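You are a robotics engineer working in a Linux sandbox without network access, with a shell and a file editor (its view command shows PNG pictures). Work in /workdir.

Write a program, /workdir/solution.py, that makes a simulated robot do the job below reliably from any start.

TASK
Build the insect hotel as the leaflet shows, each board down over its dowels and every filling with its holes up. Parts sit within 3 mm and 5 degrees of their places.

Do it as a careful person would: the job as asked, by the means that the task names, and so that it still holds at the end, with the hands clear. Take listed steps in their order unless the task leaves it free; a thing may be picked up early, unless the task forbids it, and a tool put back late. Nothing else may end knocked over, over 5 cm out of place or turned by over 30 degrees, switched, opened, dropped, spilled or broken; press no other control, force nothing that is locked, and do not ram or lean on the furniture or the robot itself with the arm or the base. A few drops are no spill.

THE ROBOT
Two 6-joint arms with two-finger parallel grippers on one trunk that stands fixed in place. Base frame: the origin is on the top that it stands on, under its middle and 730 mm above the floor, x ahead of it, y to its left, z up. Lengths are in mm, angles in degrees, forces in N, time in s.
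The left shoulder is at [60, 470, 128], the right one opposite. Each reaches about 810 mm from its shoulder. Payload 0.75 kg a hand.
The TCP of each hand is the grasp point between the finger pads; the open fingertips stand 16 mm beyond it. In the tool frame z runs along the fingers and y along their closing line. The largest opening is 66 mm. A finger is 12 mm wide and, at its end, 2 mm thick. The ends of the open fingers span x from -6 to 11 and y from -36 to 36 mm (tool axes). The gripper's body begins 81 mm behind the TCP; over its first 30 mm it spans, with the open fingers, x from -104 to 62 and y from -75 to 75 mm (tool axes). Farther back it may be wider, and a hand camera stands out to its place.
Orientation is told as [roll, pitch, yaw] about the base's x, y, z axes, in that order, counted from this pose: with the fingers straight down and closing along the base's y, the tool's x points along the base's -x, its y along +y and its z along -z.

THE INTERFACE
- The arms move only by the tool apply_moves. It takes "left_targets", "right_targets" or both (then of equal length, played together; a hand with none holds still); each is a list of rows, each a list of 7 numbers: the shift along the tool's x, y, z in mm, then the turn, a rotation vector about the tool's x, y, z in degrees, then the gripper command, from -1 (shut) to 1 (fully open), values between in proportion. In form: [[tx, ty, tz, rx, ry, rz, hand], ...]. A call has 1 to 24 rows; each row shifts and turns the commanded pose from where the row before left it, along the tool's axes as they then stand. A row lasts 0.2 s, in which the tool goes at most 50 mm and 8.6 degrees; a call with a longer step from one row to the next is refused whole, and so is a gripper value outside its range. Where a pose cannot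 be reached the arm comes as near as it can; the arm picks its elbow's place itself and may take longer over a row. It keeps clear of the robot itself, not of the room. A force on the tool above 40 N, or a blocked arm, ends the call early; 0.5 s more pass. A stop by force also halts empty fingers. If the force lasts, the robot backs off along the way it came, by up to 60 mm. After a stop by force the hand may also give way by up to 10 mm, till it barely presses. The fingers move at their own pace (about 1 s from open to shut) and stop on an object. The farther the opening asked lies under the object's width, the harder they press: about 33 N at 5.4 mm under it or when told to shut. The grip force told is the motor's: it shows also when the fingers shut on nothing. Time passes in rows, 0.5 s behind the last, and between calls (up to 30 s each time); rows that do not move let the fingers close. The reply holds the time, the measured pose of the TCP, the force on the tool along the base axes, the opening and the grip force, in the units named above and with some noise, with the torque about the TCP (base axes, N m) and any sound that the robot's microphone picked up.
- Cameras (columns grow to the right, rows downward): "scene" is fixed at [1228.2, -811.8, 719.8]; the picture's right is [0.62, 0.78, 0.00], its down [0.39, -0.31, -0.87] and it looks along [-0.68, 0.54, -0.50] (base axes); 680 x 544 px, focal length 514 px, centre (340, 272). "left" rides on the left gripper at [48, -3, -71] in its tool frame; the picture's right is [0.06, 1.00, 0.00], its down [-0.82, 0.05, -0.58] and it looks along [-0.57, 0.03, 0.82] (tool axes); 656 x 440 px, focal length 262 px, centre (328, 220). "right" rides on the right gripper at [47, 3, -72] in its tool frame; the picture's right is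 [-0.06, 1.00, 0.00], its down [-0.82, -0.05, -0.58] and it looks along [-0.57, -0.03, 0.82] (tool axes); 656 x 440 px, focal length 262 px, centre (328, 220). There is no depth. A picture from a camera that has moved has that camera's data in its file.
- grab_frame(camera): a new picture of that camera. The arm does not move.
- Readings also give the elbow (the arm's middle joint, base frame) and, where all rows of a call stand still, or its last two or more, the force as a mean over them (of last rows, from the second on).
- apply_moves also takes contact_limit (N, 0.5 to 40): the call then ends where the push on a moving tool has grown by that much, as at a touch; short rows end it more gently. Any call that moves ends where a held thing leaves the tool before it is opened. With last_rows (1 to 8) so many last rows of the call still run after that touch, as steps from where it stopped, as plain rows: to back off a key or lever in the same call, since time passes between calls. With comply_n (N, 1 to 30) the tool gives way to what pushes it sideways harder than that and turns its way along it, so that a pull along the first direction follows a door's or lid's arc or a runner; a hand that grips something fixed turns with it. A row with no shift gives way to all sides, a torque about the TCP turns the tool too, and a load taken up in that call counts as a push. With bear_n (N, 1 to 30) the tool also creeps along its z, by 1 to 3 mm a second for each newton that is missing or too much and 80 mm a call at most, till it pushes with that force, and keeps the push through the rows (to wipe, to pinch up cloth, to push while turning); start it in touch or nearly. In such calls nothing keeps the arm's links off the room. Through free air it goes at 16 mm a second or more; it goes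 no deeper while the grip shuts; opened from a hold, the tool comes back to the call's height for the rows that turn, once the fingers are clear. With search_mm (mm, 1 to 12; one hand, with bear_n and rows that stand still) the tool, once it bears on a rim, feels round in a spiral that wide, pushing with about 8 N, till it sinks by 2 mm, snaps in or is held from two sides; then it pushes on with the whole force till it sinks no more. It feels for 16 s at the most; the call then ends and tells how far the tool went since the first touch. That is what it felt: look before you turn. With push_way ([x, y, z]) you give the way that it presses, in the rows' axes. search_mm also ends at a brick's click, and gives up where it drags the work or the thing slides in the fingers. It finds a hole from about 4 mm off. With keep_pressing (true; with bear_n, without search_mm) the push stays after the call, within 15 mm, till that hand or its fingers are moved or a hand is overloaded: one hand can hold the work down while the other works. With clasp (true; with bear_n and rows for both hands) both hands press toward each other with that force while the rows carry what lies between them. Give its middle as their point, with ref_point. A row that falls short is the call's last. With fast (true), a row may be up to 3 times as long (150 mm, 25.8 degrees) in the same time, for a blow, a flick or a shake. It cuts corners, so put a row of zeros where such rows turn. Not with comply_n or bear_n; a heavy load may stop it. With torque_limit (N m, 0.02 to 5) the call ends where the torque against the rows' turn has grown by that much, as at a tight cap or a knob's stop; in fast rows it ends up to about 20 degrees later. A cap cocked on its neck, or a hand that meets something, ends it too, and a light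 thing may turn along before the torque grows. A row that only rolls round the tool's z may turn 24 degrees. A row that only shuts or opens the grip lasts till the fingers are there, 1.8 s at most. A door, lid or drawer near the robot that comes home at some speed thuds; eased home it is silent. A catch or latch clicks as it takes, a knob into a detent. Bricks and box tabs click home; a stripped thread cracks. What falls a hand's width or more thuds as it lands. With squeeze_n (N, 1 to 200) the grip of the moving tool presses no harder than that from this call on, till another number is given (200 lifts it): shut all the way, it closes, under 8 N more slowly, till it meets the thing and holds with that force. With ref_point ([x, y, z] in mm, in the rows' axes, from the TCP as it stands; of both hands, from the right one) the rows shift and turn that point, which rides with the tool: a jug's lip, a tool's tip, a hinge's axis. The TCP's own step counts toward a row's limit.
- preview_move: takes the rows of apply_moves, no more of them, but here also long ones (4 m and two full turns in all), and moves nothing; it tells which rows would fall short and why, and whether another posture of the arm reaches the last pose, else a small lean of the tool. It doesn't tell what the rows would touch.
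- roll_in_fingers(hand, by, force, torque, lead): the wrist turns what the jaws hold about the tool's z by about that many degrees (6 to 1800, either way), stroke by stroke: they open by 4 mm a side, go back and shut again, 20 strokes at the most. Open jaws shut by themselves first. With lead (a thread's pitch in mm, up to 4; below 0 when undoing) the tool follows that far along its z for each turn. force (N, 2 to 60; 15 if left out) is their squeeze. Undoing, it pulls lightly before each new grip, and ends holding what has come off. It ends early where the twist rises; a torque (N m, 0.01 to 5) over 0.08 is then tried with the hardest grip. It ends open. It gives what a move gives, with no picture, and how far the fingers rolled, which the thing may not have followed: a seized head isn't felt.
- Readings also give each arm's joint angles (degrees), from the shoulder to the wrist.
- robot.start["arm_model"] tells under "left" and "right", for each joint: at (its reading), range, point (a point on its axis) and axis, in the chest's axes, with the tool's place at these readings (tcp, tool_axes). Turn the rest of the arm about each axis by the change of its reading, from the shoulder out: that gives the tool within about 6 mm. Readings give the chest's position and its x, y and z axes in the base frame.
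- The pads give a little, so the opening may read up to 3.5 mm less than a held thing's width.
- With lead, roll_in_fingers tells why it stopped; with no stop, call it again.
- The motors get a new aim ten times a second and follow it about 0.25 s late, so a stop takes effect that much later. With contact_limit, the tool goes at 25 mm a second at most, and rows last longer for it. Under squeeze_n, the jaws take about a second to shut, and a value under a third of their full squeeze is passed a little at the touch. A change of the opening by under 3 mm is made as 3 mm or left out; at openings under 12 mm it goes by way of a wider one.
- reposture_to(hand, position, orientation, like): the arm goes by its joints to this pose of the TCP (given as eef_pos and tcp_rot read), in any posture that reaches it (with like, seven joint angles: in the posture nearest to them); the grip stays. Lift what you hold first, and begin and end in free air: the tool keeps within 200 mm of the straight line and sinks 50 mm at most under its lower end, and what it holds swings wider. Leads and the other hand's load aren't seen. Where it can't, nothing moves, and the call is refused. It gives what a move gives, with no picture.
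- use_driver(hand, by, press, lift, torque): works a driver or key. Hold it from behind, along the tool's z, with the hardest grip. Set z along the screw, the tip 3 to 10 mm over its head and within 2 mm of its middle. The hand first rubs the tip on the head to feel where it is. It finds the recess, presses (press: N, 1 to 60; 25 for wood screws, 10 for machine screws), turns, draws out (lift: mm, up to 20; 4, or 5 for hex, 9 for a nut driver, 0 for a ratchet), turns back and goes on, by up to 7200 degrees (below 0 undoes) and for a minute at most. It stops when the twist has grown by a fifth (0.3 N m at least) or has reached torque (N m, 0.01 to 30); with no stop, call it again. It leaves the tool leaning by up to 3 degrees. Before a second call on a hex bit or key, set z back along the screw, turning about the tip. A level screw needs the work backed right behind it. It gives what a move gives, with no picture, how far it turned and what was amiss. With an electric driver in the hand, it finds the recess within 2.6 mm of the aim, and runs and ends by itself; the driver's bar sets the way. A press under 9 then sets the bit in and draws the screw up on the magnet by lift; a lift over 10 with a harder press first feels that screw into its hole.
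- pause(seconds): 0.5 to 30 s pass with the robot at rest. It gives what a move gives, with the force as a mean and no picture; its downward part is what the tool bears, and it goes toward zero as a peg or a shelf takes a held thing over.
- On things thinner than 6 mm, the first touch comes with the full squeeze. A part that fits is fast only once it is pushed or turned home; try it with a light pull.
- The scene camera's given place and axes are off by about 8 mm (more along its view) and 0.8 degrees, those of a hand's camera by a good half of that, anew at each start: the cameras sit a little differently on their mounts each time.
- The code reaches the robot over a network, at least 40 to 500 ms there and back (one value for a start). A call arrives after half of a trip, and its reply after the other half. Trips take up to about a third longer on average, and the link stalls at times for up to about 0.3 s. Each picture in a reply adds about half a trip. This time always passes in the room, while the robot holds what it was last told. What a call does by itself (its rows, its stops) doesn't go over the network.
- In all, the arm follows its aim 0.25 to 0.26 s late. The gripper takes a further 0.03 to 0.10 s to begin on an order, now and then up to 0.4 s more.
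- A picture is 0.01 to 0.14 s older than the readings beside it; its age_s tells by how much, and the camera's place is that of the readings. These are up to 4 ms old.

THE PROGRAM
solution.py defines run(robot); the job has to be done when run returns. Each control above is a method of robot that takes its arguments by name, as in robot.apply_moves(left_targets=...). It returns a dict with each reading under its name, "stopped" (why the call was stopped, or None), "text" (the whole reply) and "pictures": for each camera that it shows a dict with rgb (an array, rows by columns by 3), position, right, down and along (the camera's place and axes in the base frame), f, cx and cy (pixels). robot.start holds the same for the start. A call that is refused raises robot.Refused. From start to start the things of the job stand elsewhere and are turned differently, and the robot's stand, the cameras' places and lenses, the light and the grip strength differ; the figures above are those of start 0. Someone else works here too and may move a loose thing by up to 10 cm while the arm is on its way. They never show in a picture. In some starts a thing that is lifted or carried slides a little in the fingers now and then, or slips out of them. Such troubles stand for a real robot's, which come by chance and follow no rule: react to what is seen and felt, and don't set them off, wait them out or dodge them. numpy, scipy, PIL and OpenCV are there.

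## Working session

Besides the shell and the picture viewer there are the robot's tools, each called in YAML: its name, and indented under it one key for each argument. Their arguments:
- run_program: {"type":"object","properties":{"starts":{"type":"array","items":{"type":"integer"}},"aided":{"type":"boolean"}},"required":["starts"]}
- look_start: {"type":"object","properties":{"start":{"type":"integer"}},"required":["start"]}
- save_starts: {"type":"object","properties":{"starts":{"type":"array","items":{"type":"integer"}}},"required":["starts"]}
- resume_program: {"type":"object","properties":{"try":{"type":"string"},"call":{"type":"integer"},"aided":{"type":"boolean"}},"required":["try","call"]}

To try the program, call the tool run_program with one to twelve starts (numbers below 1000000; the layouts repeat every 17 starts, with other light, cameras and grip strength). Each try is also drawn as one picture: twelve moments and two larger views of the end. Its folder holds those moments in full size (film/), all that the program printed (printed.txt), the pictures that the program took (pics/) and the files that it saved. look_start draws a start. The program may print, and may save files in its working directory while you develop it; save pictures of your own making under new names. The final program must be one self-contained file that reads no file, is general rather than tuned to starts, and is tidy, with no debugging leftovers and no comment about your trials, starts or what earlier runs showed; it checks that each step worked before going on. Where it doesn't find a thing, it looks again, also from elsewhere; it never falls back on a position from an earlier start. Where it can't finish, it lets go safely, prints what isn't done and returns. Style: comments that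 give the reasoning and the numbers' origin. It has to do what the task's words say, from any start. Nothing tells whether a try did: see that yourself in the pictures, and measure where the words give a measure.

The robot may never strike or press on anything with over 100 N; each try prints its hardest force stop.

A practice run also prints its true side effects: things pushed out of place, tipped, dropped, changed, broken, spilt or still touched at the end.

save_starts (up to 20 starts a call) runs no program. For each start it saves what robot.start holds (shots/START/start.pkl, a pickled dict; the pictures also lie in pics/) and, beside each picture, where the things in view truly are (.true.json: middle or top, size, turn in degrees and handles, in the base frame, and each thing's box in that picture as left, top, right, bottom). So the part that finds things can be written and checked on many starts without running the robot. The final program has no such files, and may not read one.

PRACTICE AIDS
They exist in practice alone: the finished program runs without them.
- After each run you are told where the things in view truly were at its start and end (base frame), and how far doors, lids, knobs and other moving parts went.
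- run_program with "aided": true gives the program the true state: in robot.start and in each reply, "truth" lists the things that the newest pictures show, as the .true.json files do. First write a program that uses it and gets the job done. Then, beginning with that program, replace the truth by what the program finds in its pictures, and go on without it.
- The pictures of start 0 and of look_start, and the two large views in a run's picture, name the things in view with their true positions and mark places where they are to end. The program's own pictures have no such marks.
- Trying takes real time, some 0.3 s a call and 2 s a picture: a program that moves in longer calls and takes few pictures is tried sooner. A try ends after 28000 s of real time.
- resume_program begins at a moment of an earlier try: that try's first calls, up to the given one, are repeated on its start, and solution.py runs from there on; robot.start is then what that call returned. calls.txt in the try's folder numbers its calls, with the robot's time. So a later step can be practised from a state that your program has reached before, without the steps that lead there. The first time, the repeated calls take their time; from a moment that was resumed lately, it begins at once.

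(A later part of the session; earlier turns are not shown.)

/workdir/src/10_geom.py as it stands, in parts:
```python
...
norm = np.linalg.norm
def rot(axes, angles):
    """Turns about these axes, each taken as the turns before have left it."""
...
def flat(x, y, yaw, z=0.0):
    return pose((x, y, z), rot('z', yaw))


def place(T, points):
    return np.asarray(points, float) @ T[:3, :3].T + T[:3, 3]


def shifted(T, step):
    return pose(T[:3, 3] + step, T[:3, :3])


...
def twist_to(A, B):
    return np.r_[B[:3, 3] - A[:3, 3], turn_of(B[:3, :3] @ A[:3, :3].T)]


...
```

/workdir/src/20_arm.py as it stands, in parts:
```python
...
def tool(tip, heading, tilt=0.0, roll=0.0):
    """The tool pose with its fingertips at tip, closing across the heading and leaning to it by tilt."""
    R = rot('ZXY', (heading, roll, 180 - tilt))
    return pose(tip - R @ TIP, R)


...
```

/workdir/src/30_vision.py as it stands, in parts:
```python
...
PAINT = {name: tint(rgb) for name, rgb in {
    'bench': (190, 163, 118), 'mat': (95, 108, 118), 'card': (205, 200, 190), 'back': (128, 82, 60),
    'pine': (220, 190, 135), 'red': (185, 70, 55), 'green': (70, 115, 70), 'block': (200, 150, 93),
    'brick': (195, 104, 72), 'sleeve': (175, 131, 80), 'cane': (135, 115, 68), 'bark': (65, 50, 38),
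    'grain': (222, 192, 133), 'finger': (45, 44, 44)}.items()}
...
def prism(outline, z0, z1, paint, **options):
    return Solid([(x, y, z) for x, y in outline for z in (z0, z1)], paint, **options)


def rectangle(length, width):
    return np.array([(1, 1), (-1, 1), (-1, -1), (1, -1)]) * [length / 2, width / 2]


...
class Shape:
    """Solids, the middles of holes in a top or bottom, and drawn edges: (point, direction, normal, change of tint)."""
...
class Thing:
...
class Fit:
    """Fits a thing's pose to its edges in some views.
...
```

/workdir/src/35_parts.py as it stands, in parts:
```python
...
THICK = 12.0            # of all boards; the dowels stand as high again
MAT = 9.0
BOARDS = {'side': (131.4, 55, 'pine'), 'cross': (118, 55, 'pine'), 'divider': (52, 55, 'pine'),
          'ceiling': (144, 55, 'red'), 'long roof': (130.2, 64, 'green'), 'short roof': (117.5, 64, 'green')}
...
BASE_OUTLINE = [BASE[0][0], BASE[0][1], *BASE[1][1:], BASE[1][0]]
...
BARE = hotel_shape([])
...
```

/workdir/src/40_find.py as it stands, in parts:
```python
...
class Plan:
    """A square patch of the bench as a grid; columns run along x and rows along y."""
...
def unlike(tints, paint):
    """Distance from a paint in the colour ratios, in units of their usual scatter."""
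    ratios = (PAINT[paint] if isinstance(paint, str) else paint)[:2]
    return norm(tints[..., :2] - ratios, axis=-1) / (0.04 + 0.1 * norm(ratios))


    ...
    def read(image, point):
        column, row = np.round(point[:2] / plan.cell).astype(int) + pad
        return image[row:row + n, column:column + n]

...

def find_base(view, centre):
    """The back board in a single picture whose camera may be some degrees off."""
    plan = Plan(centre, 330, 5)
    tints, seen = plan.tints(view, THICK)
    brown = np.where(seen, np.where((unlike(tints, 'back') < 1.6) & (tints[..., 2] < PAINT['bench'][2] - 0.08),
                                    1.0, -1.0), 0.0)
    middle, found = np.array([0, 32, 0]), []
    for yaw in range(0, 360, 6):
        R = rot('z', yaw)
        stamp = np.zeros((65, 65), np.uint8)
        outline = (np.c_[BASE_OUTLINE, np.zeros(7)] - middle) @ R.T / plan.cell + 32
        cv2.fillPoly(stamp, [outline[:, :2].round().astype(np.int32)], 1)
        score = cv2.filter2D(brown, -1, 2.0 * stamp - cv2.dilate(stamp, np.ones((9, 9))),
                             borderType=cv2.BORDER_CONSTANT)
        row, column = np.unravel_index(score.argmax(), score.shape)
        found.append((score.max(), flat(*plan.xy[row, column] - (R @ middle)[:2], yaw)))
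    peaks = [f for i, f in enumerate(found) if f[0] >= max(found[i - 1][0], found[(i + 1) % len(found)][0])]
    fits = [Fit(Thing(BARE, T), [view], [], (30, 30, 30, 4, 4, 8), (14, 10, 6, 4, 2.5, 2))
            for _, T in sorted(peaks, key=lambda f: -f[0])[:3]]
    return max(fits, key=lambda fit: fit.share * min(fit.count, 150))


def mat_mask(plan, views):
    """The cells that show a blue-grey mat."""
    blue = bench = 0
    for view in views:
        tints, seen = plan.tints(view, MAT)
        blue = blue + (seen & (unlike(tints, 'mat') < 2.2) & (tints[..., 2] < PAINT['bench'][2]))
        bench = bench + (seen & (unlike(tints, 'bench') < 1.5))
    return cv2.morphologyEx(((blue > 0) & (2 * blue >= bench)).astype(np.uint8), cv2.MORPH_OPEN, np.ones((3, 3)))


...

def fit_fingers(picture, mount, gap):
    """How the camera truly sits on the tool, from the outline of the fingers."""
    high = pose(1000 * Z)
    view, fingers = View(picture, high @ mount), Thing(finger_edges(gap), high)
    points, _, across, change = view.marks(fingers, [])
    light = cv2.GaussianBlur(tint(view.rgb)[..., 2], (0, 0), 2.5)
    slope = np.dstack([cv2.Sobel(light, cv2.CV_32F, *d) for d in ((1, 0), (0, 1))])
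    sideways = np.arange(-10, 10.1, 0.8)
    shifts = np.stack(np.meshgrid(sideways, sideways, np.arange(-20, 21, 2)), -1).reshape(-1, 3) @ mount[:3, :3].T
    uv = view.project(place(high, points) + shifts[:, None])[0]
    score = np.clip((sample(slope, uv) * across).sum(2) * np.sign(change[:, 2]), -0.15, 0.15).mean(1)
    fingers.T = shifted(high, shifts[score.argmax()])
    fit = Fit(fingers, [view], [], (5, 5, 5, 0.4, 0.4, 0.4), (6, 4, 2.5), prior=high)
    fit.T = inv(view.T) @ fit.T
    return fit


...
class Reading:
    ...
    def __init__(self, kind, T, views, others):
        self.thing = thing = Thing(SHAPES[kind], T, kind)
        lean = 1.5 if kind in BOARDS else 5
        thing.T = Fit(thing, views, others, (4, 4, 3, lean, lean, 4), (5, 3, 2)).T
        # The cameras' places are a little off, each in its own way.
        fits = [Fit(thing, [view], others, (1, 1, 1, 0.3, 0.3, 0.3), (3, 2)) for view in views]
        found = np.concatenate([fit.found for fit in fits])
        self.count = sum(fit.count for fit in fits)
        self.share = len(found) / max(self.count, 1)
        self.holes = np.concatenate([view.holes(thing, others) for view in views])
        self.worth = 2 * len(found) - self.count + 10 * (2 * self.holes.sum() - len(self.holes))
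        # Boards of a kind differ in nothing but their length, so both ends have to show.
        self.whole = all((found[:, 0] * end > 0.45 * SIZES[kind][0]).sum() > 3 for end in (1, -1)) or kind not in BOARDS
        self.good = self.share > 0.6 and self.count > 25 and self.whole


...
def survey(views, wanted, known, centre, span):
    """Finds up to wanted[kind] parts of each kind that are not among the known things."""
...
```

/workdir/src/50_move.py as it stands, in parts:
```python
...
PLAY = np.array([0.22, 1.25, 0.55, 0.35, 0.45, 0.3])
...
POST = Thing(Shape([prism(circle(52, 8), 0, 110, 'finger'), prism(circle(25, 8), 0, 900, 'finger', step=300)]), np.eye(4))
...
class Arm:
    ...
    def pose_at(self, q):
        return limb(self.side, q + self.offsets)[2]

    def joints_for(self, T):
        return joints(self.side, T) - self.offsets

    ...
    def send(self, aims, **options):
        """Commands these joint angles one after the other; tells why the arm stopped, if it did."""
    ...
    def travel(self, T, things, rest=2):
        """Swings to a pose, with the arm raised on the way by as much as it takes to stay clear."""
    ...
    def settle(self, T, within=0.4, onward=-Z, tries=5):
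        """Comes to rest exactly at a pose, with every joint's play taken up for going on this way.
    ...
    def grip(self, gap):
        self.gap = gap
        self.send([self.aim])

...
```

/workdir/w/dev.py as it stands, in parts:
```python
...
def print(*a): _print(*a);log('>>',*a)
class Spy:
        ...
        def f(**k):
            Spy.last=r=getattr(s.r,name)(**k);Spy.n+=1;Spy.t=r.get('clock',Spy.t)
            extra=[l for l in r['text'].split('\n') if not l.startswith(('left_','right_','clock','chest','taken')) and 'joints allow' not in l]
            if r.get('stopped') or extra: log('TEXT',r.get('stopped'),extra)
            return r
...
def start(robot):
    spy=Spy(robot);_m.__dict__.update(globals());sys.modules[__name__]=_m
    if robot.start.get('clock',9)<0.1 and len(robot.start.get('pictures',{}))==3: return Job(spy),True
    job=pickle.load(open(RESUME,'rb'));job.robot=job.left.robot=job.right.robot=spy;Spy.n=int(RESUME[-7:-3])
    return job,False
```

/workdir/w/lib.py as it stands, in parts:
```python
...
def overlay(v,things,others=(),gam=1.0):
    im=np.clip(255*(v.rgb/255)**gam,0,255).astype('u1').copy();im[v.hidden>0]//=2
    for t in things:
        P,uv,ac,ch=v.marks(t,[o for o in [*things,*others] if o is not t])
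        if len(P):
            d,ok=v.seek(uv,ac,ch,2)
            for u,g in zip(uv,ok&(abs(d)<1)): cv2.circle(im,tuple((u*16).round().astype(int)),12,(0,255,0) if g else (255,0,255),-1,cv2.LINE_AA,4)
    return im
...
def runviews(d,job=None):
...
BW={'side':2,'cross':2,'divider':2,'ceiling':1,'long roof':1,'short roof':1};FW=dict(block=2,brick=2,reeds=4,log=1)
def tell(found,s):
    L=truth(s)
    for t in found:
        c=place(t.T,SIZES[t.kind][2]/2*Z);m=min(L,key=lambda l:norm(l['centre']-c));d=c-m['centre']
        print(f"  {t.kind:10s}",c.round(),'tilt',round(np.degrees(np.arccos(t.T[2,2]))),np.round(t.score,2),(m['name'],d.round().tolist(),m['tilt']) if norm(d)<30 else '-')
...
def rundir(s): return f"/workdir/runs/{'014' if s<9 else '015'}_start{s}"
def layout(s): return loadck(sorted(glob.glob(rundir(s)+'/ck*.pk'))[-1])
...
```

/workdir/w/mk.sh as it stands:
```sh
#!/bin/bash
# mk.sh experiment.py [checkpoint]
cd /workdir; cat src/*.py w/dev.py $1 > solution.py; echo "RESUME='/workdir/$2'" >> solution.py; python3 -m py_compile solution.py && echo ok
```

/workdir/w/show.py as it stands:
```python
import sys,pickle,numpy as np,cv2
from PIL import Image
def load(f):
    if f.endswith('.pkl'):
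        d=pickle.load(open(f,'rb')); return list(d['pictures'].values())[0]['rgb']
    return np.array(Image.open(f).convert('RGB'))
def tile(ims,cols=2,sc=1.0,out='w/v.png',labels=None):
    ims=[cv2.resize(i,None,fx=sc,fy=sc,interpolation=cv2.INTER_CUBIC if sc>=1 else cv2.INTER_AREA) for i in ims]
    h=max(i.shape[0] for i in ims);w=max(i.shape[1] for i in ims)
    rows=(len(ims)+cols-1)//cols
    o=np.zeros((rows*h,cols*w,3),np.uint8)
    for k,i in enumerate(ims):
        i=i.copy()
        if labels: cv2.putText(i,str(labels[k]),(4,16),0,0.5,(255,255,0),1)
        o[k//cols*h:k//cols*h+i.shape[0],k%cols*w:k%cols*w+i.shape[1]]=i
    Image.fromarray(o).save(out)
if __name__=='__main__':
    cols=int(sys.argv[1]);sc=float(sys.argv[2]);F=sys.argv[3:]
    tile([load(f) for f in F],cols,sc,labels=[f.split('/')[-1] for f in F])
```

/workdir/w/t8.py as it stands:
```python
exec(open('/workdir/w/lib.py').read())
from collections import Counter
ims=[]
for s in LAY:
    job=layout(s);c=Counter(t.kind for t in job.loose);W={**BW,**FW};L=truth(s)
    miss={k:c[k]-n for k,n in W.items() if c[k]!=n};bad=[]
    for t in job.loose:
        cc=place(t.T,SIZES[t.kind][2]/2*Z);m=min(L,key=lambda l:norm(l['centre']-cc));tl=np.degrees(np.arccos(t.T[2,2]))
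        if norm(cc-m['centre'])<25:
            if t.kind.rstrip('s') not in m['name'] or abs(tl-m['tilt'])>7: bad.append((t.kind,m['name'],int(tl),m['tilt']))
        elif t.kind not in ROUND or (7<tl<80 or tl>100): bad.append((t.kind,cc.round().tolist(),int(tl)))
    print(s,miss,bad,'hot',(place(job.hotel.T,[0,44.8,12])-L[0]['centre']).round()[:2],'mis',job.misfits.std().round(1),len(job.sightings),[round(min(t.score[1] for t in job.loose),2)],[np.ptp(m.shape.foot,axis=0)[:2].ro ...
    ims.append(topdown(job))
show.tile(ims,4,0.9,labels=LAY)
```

View /workdir/w/v.png

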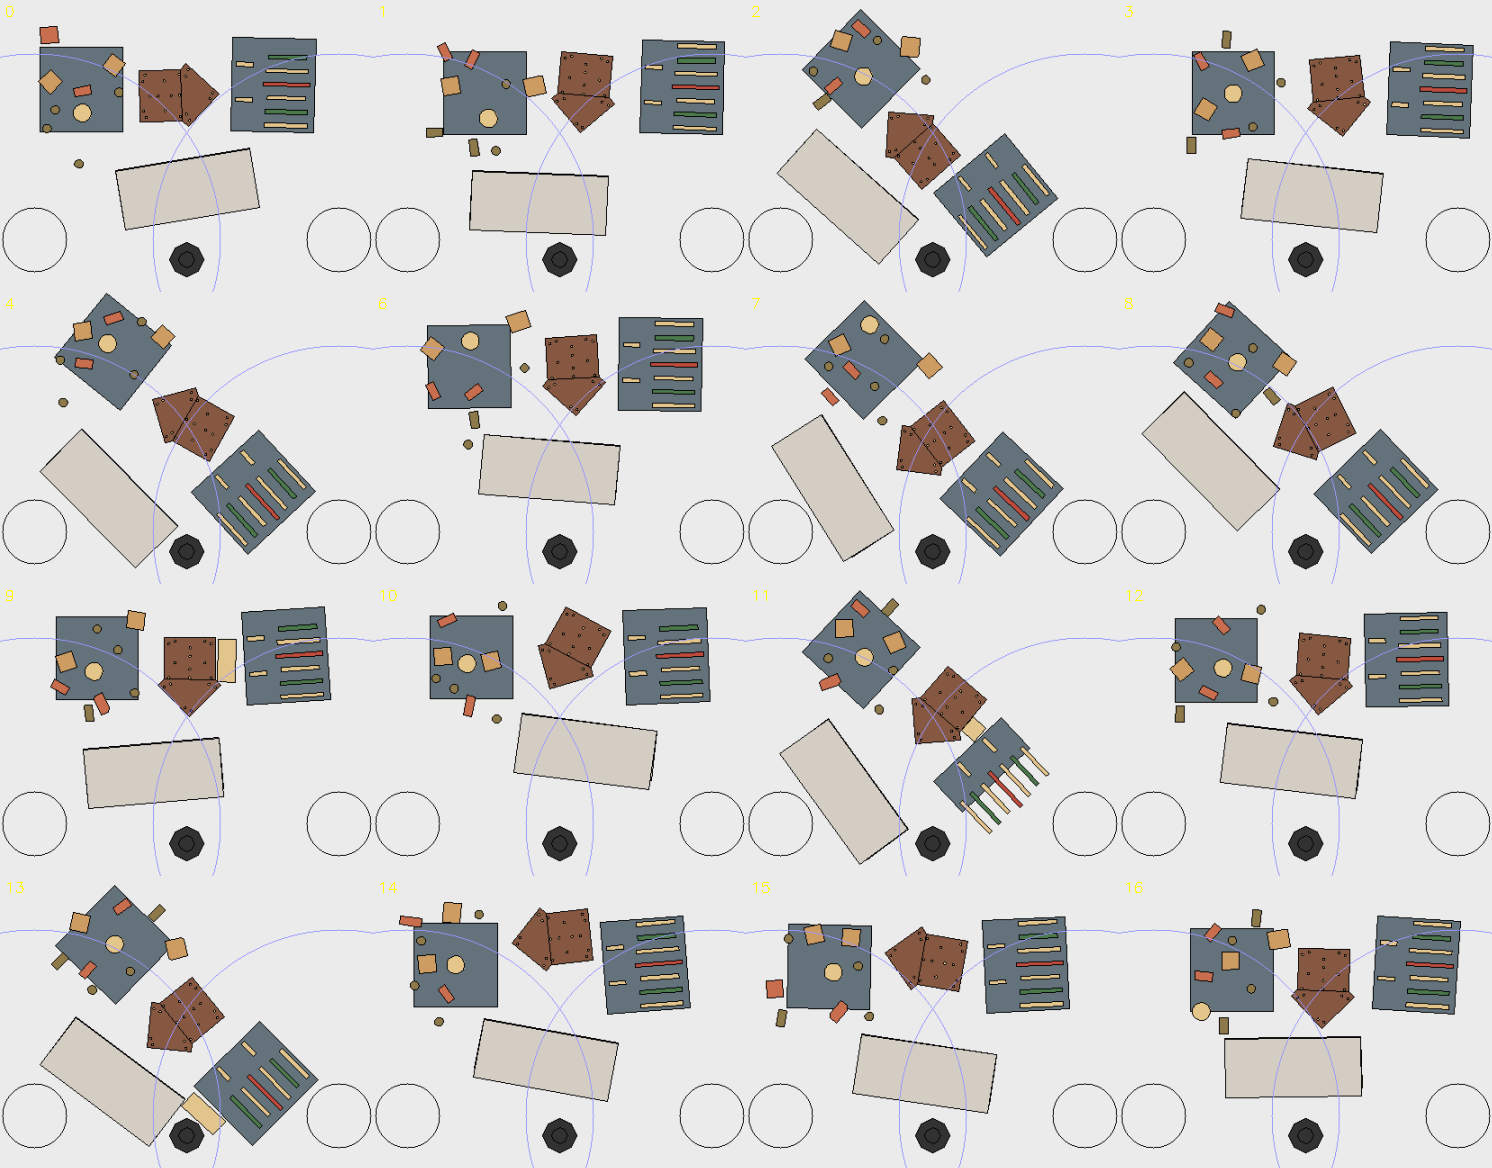

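```bash
cd /workdir
cat > w/e4.py <<'E'
def run(robot):
    job,new=start(robot);arm=job.right
    T=tool(np.array([580,-470,130.]),20,25);arm.travel(T,[POST]);arm.settle(T,tries=1)
    way=arm.way.copy();c=arm.aim.copy();out=[]
    def series(name,seq,n=7):
        Q=[]
        for i in range(n): arm.send(seq(i));Q.append(arm.q.copy())
        P=np.array([twist_to(arm.pose_at(Q[-1]),arm.pose_at(q)) for q in Q[1:]]);print(name,'dq sd',(100*np.std(Q[1:],0)).round(),'pose sd',(100*P.std(0)).round(),'mean-c',(100*(np.mean(Q[1:],0)-c)).round())
    b=way*(0.15+0.35*PLAY);p=2*PLAY*way
    series('same',lambda i:[c-p,c-p-b,c-p-b,c-b,c-b/2,c,c,c])
    series('onestep',lambda i:[c-p-2*b,c-p-2*b,c,c,c])
    series('slow',lambda i:[c-p-2*b,c-p-2*b]+[c-(p+2*b)*k for k in (.6,.4,.3,.22,.15,.1,.05,0,0,0)])
    series('dither',lambda i:[c+(p+b)*k*(-1)**j for j,k in enumerate(np.linspace(.9,0.1,9)) for _ in (0,1)]+[c,c,c])
    up=lambda h:arm.joints_for(shifted(arm.pose_at(c),h*Z))
    series('updown',lambda i:[up(20),up(40),up(40),up(25),up(15),up(8),up(4),c,c,c])
    series('hold',lambda i:[c,c,c])
    arm.send([c-p-2*b,c-p-2*b,c,c,c])
    for j in (0,2):
        L=[]
        for i in range(8):
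            q0=arm.q.copy();a=arm.aim+0.04*way[j]*np.eye(6)[j];arm.send([a,a,a]);L.append((100*(arm.q-q0)).round().astype(int).tolist())
        print('step',j,way[j],L)
E
w/mk.sh w/e4.py
```

```text
ok
```

run_program:
  starts: [2]
  aided: true

```text
start 2: the program ran to its end; ended at 152 s after 61 calls; force stops 0; side effects: none; picture: runs/016_start2/film.png
truly, at the start (base frame, mm): hotel back board middle [369.0, 51.0, 12.0], turned -49.0 degrees; hotel side board middle [198.0, -256.0, 37.0], turned 39.0 degrees; hotel side board middle [92.0, -126.0, 37.0], turned 39.0 degrees; hotel cross board middle [145.0, -191.0, 37.0], turned 39.0 degrees; hotel cross board middle [251.0, -321.0, 37.0], turned 39.0 degrees; hotel divider middle [312.0, -187.0, 37.0], turned 39.0 degrees; hotel divider middle [242.0, -101.0, 37.0], turned 39.0 degrees; hotel ceiling board middle [171.0, -224.0, 37.0], turned 39.0 degrees; long roof board middle [118.0, -159.0, 41.0], turned 39.0 degrees; short roof board middle [225.0, -289.0, 41.0], turned 39.0 degrees; drilled nest block middle [664.0, 65.0, 31.0], turned 88.0 degrees; drilled nest block middle [684.0, 277.0, 34.0], turned 162.0 degrees; clay nest brick middle [722.0, 216.0, 34.0], turned 46.0 degrees; clay nest brick middle [546.0, 301.0, 34.0], turned 130.0 degrees; reed bundle middle [686.0, 165.0, 34.0], turned -79.0 degrees; reed bundle middle [563.0, 16.0, 25.0], turned 170.0 degrees
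truly, at the end (base frame, mm): hotel back board middle [369.0, 51.0, 12.0], turned -49.0 degrees; hotel side board middle [198.0, -256.0, 37.0], turned 39.0 degrees; hotel side board middle [92.0, -126.0, 37.0], turned 39.0 degrees; hotel cross board middle [145.0, -191.0, 37.0], turned 39.0 degrees; hotel cross board middle [251.0, -321.0, 37.0], turned 39.0 degrees; hotel divider middle [312.0, -187.0, 37.0], turned 39.0 degrees; hotel divider middle [242.0, -101.0, 37.0], turned 39.0 degrees; hotel ceiling board middle [171.0, -224.0, 37.0], turned 39.0 degrees; long roof board middle [118.0, -159.0, 41.0], turned 39.0 degrees; short roof board middle [225.0, -289.0, 41.0], turned 39.0 degrees; drilled nest block middle [664.0, 65.0, 31.0], turned 88.0 degrees; drilled nest block middle [684.0, 277.0, 34.0], turned 162.0 degrees; clay nest brick middle [722.0, 216.0, 34.0], turned 46.0 degrees; clay nest brick middle [546.0, 301.0, 34.0], turned 130.0 degrees; reed bundle middle [686.0, 165.0, 34.0], turned -79.0 degrees; reed bundle middle [563.0, 16.0, 25.0], turned 170.0 degrees
same dq sd [ 9. 10. 14. 16.  7. 18.] pose sd [ 48.  36. 116.  12.  14.  11.] mean-c [  36. -107.  -51.  -51.   32.   38.]
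onestep dq sd [ 8. 16. 20. 11. 11. 10.] pose sd [61. 64. 45. 11.  7.  3.] mean-c [  41. -117.  -45.  -78.   31.   67.]
slow dq sd [ 6.  4. 10.  7.  9.  6.] pose sd [29. 58. 45.  5.  7. 10.] mean-c [  47. -119.  -23.  -61.   -4.   44.]
dither dq sd [ 3. 13. 14. 12.  8. 11.] pose sd [56. 19. 50.  9.  9.  7.] mean-c [ 42.  -2.  20. -42.  -9.  16.]
updown dq sd [ 4.  3. 14.  5. 10.  8.] pose sd [39. 20. 84.  3.  9.  4.] mean-c [ 34. -42. -65. -54.  61.  28.]
hold dq sd [2. 4. 7. 3. 6. 3.] pose sd [23. 13. 49.  2.  8.  2.] mean-c [ 32. -37. -63. -54.  58.  28.]
step 0 -1.0 [[-1, 7, 11, -3, -8, -2], [-3, 3, 11, 10, -10, -1], [0, 3, 2, -5, 4, 2], [-1, -1, 13, 3, -12, -5], [-10, 3, 5, 6, -6, -14], [-5, 8, -7, 7, 14, -9], [-1, 2, 4, 1, -5, -3], [-3, 0, 7, 2, -7, -5]]
step 2 1.0 [[-11, 0, -1, -4, 10, 20], [0, 0, 5, -4, -8, 11], [-4, 11, -12, 6, 15, -7], [1, -2, 10, 1, -7, -1], [3, 4, 1, -11, 1, 18], [0, -1, 12, 2, -10, -3], [1, 0, 24, -3, -16, -2], [-6, 2, 8, 15, -3, -15]]
```

```bash
cd /workdir
python3 - <<'E'
p='/workdir/src/40_find.py';s=open(p).read()
a=s.index("def find_base");b=s.index("def mat_mask")
s=s[:a]+'''def stamped(plan, votes, outline, yaws):
    """The poses, best first, at which an outline has the most votes inside and the fewest around it."""
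    outline = np.pad(outline, ((0, 0), (0, 1)))
    middle, found = outline.mean(0), []
    half = int(norm(outline - middle, axis=1).max() / plan.cell) + 5
    for yaw in yaws:
        R, stamp = rot('z', yaw), np.zeros((2 * half + 1,) * 2, np.uint8)
        cv2.fillPoly(stamp, [(((outline - middle) @ R.T)[:, :2] / plan.cell + half).round().astype(np.int32)], 1)
        score = cv2.filter2D(votes, -1, 2.0 * stamp - cv2.dilate(stamp, np.ones((9, 9))), borderType=cv2.BORDER_CONSTANT)
        row, column = np.unravel_index(score.argmax(), score.shape)
        found.append((score.max(), flat(*plan.xy[row, column] - (R @ middle)[:2], yaw)))
    peaks = [f for i, f in enumerate(found) if f[0] >= max(found[i - 1][0], found[(i + 1) % len(found)][0])]
    return [T for _, T in sorted(peaks, key=lambda f: -f[0])]


def find_base(view, centre):
    """The back board in a single picture whose camera may be some degrees off."""
    plan = Plan(centre, 330, 5)
    tints, seen = plan.tints(view, THICK)
    brown = (unlike(tints, 'back') < 1.6) & (tints[..., 2] < PAINT['bench'][2] - 0.08)
    fits = [Fit(Thing(BARE, T), [view], [], (30, 30, 30, 4, 4, 8), (14, 10, 6, 4, 2.5, 2))
            for T in stamped(plan, seen * (2.0 * brown - 1), BASE_OUTLINE, range(0, 360, 6))[:3]]
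    return max(fits, key=lambda fit: fit.share * min(fit.count, 150))


'''+s[b:]
a=s.index("def mat_mask");b=s.index("def fit_fingers")
s=s[:a]+'''def mat_votes(plan, views):
    """For each cell, from -1 where it shows the bench to 1 where it shows a blue-grey mat."""
    blue = bench = 0
    for view in views:
        tints, seen = plan.tints(view, MAT)
        blue = blue + (seen & (unlike(tints, 'mat') < 2.2) & (tints[..., 2] < PAINT['bench'][2]))
        bench = bench + (seen & (unlike(tints, 'bench') < 1.5))
    return (2 * blue - bench) / np.maximum(2 * blue + bench, 1)


def spot_mats(views, centre):
    """Roughly where the two mats lie, from the robot's right to its left."""
    plan = Plan(centre, 560, 5)
    share = np.maximum(mat_votes(plan, views), 0)
    for view in views:
        # The boards hide much of their mat, so the green of the roof boards counts for it too.
        tints, seen = plan.tints(view, 40)
        share += 3 / len(views) * (seen & (unlike(tints, 'green') < 2.2))
    share = cv2.GaussianBlur(share, (0, 0), 20)
    share[norm(plan.xy - centre[:2], axis=2) > 450] = 0
    places = []
    for _ in range(2):
        places.append(np.r_[plan.xy[np.unravel_index(share.argmax(), share.shape)], 0])
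        share[norm(plan.xy - places[-1][:2], axis=2) < 350] = -1
    return sorted(places, key=lambda p: p[1])


def find_mat(views, centre, outline):
    plan = Plan(centre, 300, 4)
    mat = Thing(Shape([prism(outline, 0, MAT, 'mat', step=8)]),
                stamped(plan, mat_votes(plan, views), outline, range(0, 180, 3))[0], 'mat')
    fit = Fit(mat, views, [], (6, 6, 0.1, 0.01, 0.01, 3), (10, 6, 4))
    mat.T = fit.T
    return mat if fit.share > 0.15 else None


'''+s[b:]
s=s.replace('''        self.good = self.share > 0.6 and self.count > 25 and self.whole
''','''        foot = place(thing.T, thing.shape.solids[0].points)[:, 2].min()
        self.good = self.share > 0.6 and self.count > 25 and self.whole and -6 < foot < MAT + 7
''')
open(p,'w').write(s)
p='/workdir/src/35_parts.py';s=open(p).read()
s=s.replace("MAT = 9.0\n","MAT = 9.0               # the height of the two mats on which the parts stand\nRACK, TRAY = rectangle(256, 286), rectangle(256, 256)\n")
open(p,'w').write(s)
E
cat > w/t9.py <<'E'
exec(open('/workdir/w/lib.py').read())
from collections import Counter
ims=[]
for a in sys.argv[1:]:
    s,k=int(a[:-1]),'rf'.index(a[-1]);job=layout(s);V=runviews(rundir(s),job);vs=[V[n] for n in V if job.n[k]<n<=job.n[k+1]][:int(os.environ.get('N',4))]
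    t0=time.time();mat=find_mat(vs,job.places[k],(RACK,TRAY)[k]);W=(BW,FW)[k]
    F=survey(vs,W,[job.hotel,job.leaflet,POST,mat],mat.T[:3,3],260);c=Counter(t.kind for t in F)
    print(a,len(vs),round(time.time()-t0,1),{k:c[k]-n for k,n in W.items() if c[k]!=n},[(t.kind,int(np.degrees(np.arccos(t.T[2,2])))) for t in F if t.T[2,2]<.99],min(round(t.score[1],2) for t in F))
    if os.environ.get('TELL'): tell(F,s)
    ims+=[overlay(v,F+[mat])[:300,100:556] for v in vs[:4]]
if len(ims)<=16: show.tile(ims,4,0.85)
E
python3 w/t9.py 0r 9r 6f 8f
```

```text
0r 4 16.3 {'cross': -1, 'divider': -1} [] 0.76
9r 4 16.7 {'cross': -1} [] 0.65
6f 4 7.7 {'reeds': -1} [('reeds', 92), ('block', 12)] 0.7
8f 4 7.3 {} [('brick', 178), ('reeds', 91)] 0.73
```

View /workdir/w/v.png

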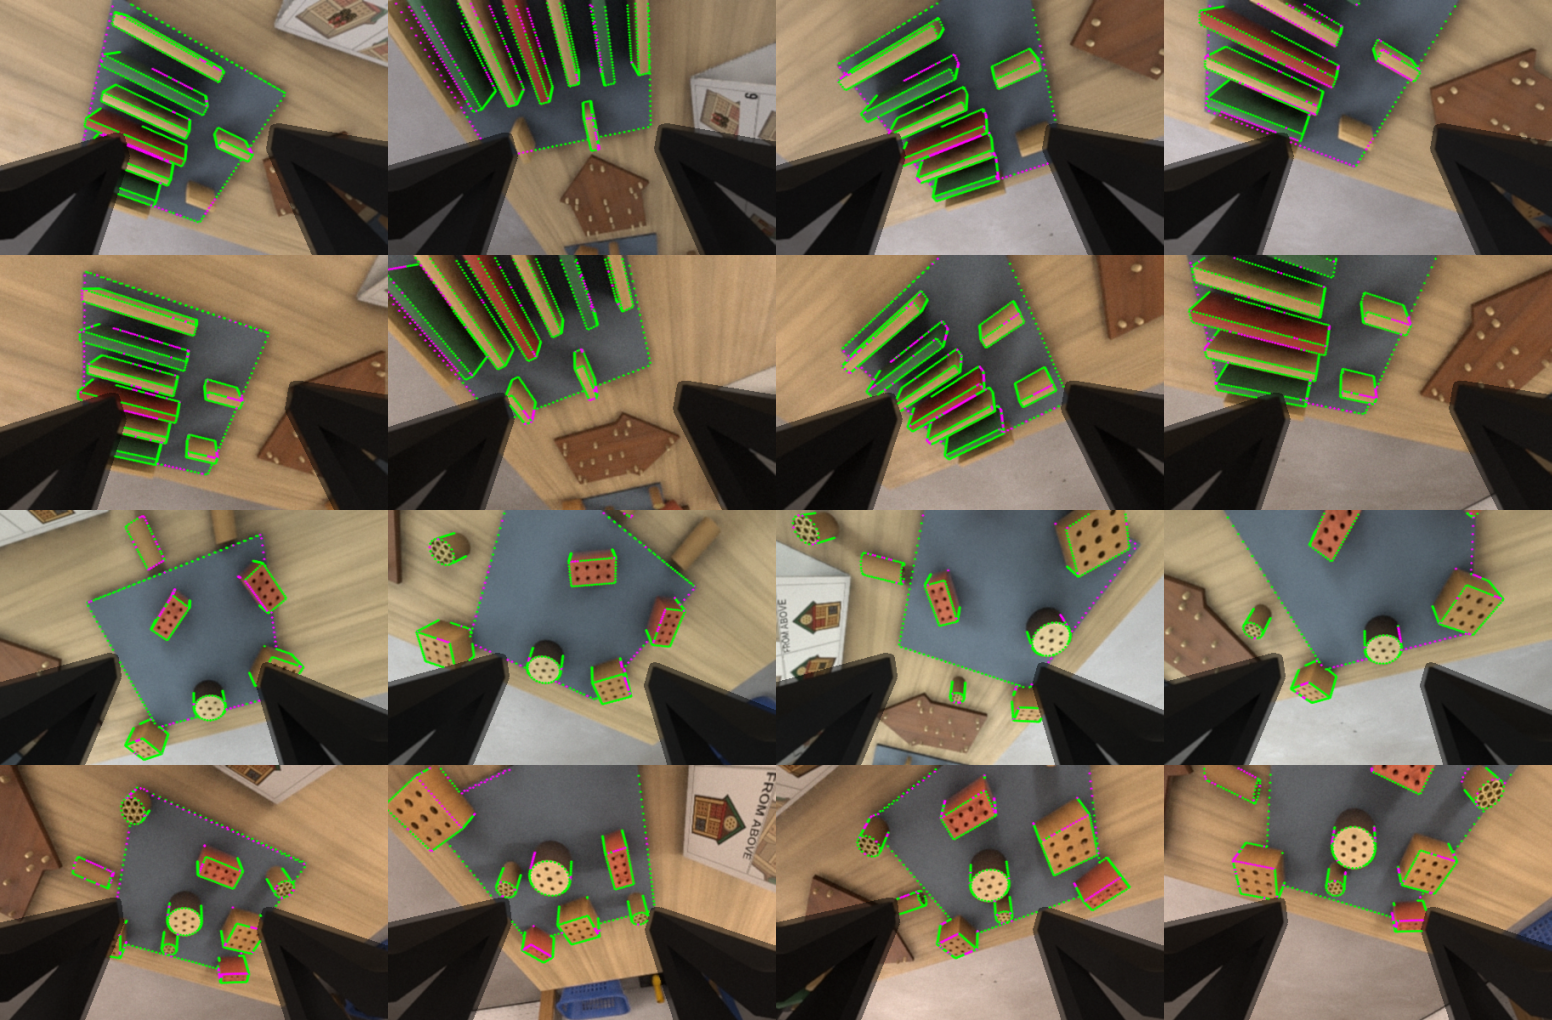

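```bash
cd /workdir; wc -l src/*.py w/*.py; cat src/10_geom.py src/20_arm.py
```

```text
    88 src/10_geom.py
    52 src/20_arm.py
   233 src/30_vision.py
   123 src/35_parts.py
   301 src/40_find.py
   225 src/50_move.py
   235 src/60_job.py
    63 w/base.py
    54 w/dev.py
     8 w/e1.py
    18 w/e2.py
     7 w/e3.py
    22 w/e4.py
    14 w/f1.py
    35 w/f2.py
    23 w/f3.py
    24 w/g1.py
    13 w/g2.py
    30 w/g3.py
    17 w/lay.py
    22 w/lay2.py
    52 w/lib.py
    13 w/lst.py
    13 w/mont.py
    37 w/p1.py
    25 w/p2.py
    19 w/show.py
    10 w/t1.py
     4 w/t2.py
     8 w/t3.py
    10 w/t4.py
     6 w/t5.py
    28 w/t6.py
    14 w/t7.py
    14 w/t8.py
    11 w/t9.py
    63 w/vis0.py
  1934 total
import itertools
import math

import cv2
import numpy as np
from scipy.optimize import least_squares
from scipy.spatial import ConvexHull
from scipy.spatial.transform import Rotation

# ---------------------------------------------------------------------------------------------
# Poses are 4 x 4 matrices; lengths are in mm and angles in degrees.
# ---------------------------------------------------------------------------------------------

X, Y, Z = np.eye(3)
inv = np.linalg.inv
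norm = np.linalg.norm


def rot(axes, angles):
    """Turns about these axes, each taken as the turns before have left it."""
    R = np.eye(3)
    for axis, angle in zip(axes.upper(), np.atleast_1d(angles)):
        c, s = math.cos(math.radians(angle)), math.sin(math.radians(angle))
        R = R @ {'X': ((1, 0, 0), (0, c, -s), (0, s, c)), 'Y': ((c, 0, s), (0, 1, 0), (-s, 0, c)),
                 'Z': ((c, -s, 0), (s, c, 0), (0, 0, 1))}[axis]
    return R


def turn(vector):
    return Rotation.from_rotvec(np.asarray(vector, float), degrees=True).as_matrix()


def turn_of(R):
    return Rotation.from_matrix(R[:3, :3]).as_rotvec(degrees=True)


def pose(p=(0, 0, 0), R=np.eye(3)):
    T = np.eye(4)
    T[:3, :3], T[:3, 3] = R, p
    return T


def flat(x, y, yaw, z=0.0):
    return pose((x, y, z), rot('z', yaw))


def place(T, points):
    return np.asarray(points, float) @ T[:3, :3].T + T[:3, 3]


def shifted(T, step):
    return pose(T[:3, 3] + step, T[:3, :3])


def twisted(T, twist, about=None):
    """T shifted by twist[:3] and turned by twist[3:] about a point, all in base axes."""
    about = T[:3, 3] if about is None else about
    R = turn(twist[3:])
    return pose(about + twist[:3] + R @ (T[:3, 3] - about), R @ T[:3, :3])


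def twist_to(A, B):
    return np.r_[B[:3, 3] - A[:3, 3], turn_of(B[:3, :3] @ A[:3, :3].T)]


def bearing(v):
    return np.degrees(np.arctan2(v[1], v[0]))


def wrap(angle, period=360.0):
    return (angle + period / 2) % period - period / 2


def unit(v):
    v = np.asarray(v, float)
    return v / np.maximum(norm(v, axis=-1, keepdims=True), 1e-9)



def nudged(T, twist):
    """T moved by a twist in its own axes."""
    return T @ pose(twist[:3], turn(twist[3:]))


def offset(A, B):
    """The twist in A's axes that takes A to B."""
    move = inv(A) @ B
    return np.r_[move[:3, 3], turn_of(move)]


# ---------------------------------------------------------------------------------------------
# The arms' geometry
# ---------------------------------------------------------------------------------------------

SHOULDER = {'left': np.array([60.0, 470, 128]), 'right': np.array([60.0, -470, 128])}
# Link lengths, as in robot.start["arm_model"]; the upper arm is cranked by 60 mm.
UPPER, FORE, HAND = np.hypot(300, 60), 300.0, 199.8
CRANK = np.degrees(np.arctan2(60, 300))
# Joint ranges, less a margin; elbow and wrist also keep away from being stretched straight.
LOWEST = np.array([-150, -85, 35, -150, 14, -165])
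HIGHEST = np.array([150, 66, 160, 150, 120, 165])
REACH = 590.0           # of the wrist from the shoulder, with the elbow at that margin
DOWN = np.diag([-1.0, 1, -1])
MOUNT = {'left': pose((47.4, -2.7, -71.1), rot('ZXZ', (-93.45, 35.06, 180))),
         'right': pose((47.7, 2.8, -72.2), rot('ZXZ', (-86.55, 35.06, 180)))}
WIDE = 66.0
TIP = np.array([3.4, 0, 16.7])      # the middle between the fingertips, in the tool's frame


def limb(side, q):
    """Elbow, wrist and tool pose at these joint angles."""
    R = rot('ZY', (q[0], q[1] + CRANK))
    elbow = SHOULDER[side] + UPPER * R[:, 2]
    R = rot('ZY', (q[0], q[1] + q[2]))
    wrist = elbow + FORE * R[:, 2]
    R = R @ rot('ZYZ', q[3:])
    return elbow, wrist, pose(wrist + HAND * R[:, 2], R)


def joints(side, T):
    """Joint angles for a tool pose, elbow up; a pose out of reach gives the stretched arm."""
    w = T[:3, 3] - HAND * T[:3, 2] - SHOULDER[side]
    d = min(max(norm(w), 50), UPPER + FORE - 0.1)
    drop = math.degrees(math.atan2(norm(w[:2]), w[2]))
    upper = drop - math.degrees(math.acos((UPPER**2 + d * d - FORE**2) / (2 * UPPER * d)))
    fore = drop + math.degrees(math.acos((FORE**2 + d * d - UPPER**2) / (2 * FORE * d)))
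    R = rot('ZY', (bearing(w), fore)).T @ T[:3, :3]
    return np.array([bearing(w), upper - CRANK, fore - upper + CRANK, bearing(R[:, 2]),
                     bearing((R[2, 2], norm(R[:2, 2]))), bearing((-R[2, 0], R[2, 1]))])


def tool(tip, heading, tilt=0.0, roll=0.0):
    """The tool pose with its fingertips at tip, closing across the heading and leaning to it by tilt."""
    R = rot('ZXY', (heading, roll, 180 - tilt))
    return pose(tip - R @ TIP, R)


def camera_pose(picture):
    axes = np.array([picture['right'], picture['down'], picture['along']], float).T
    return pose(picture['position'], Rotation.from_matrix(axes).as_matrix())
```

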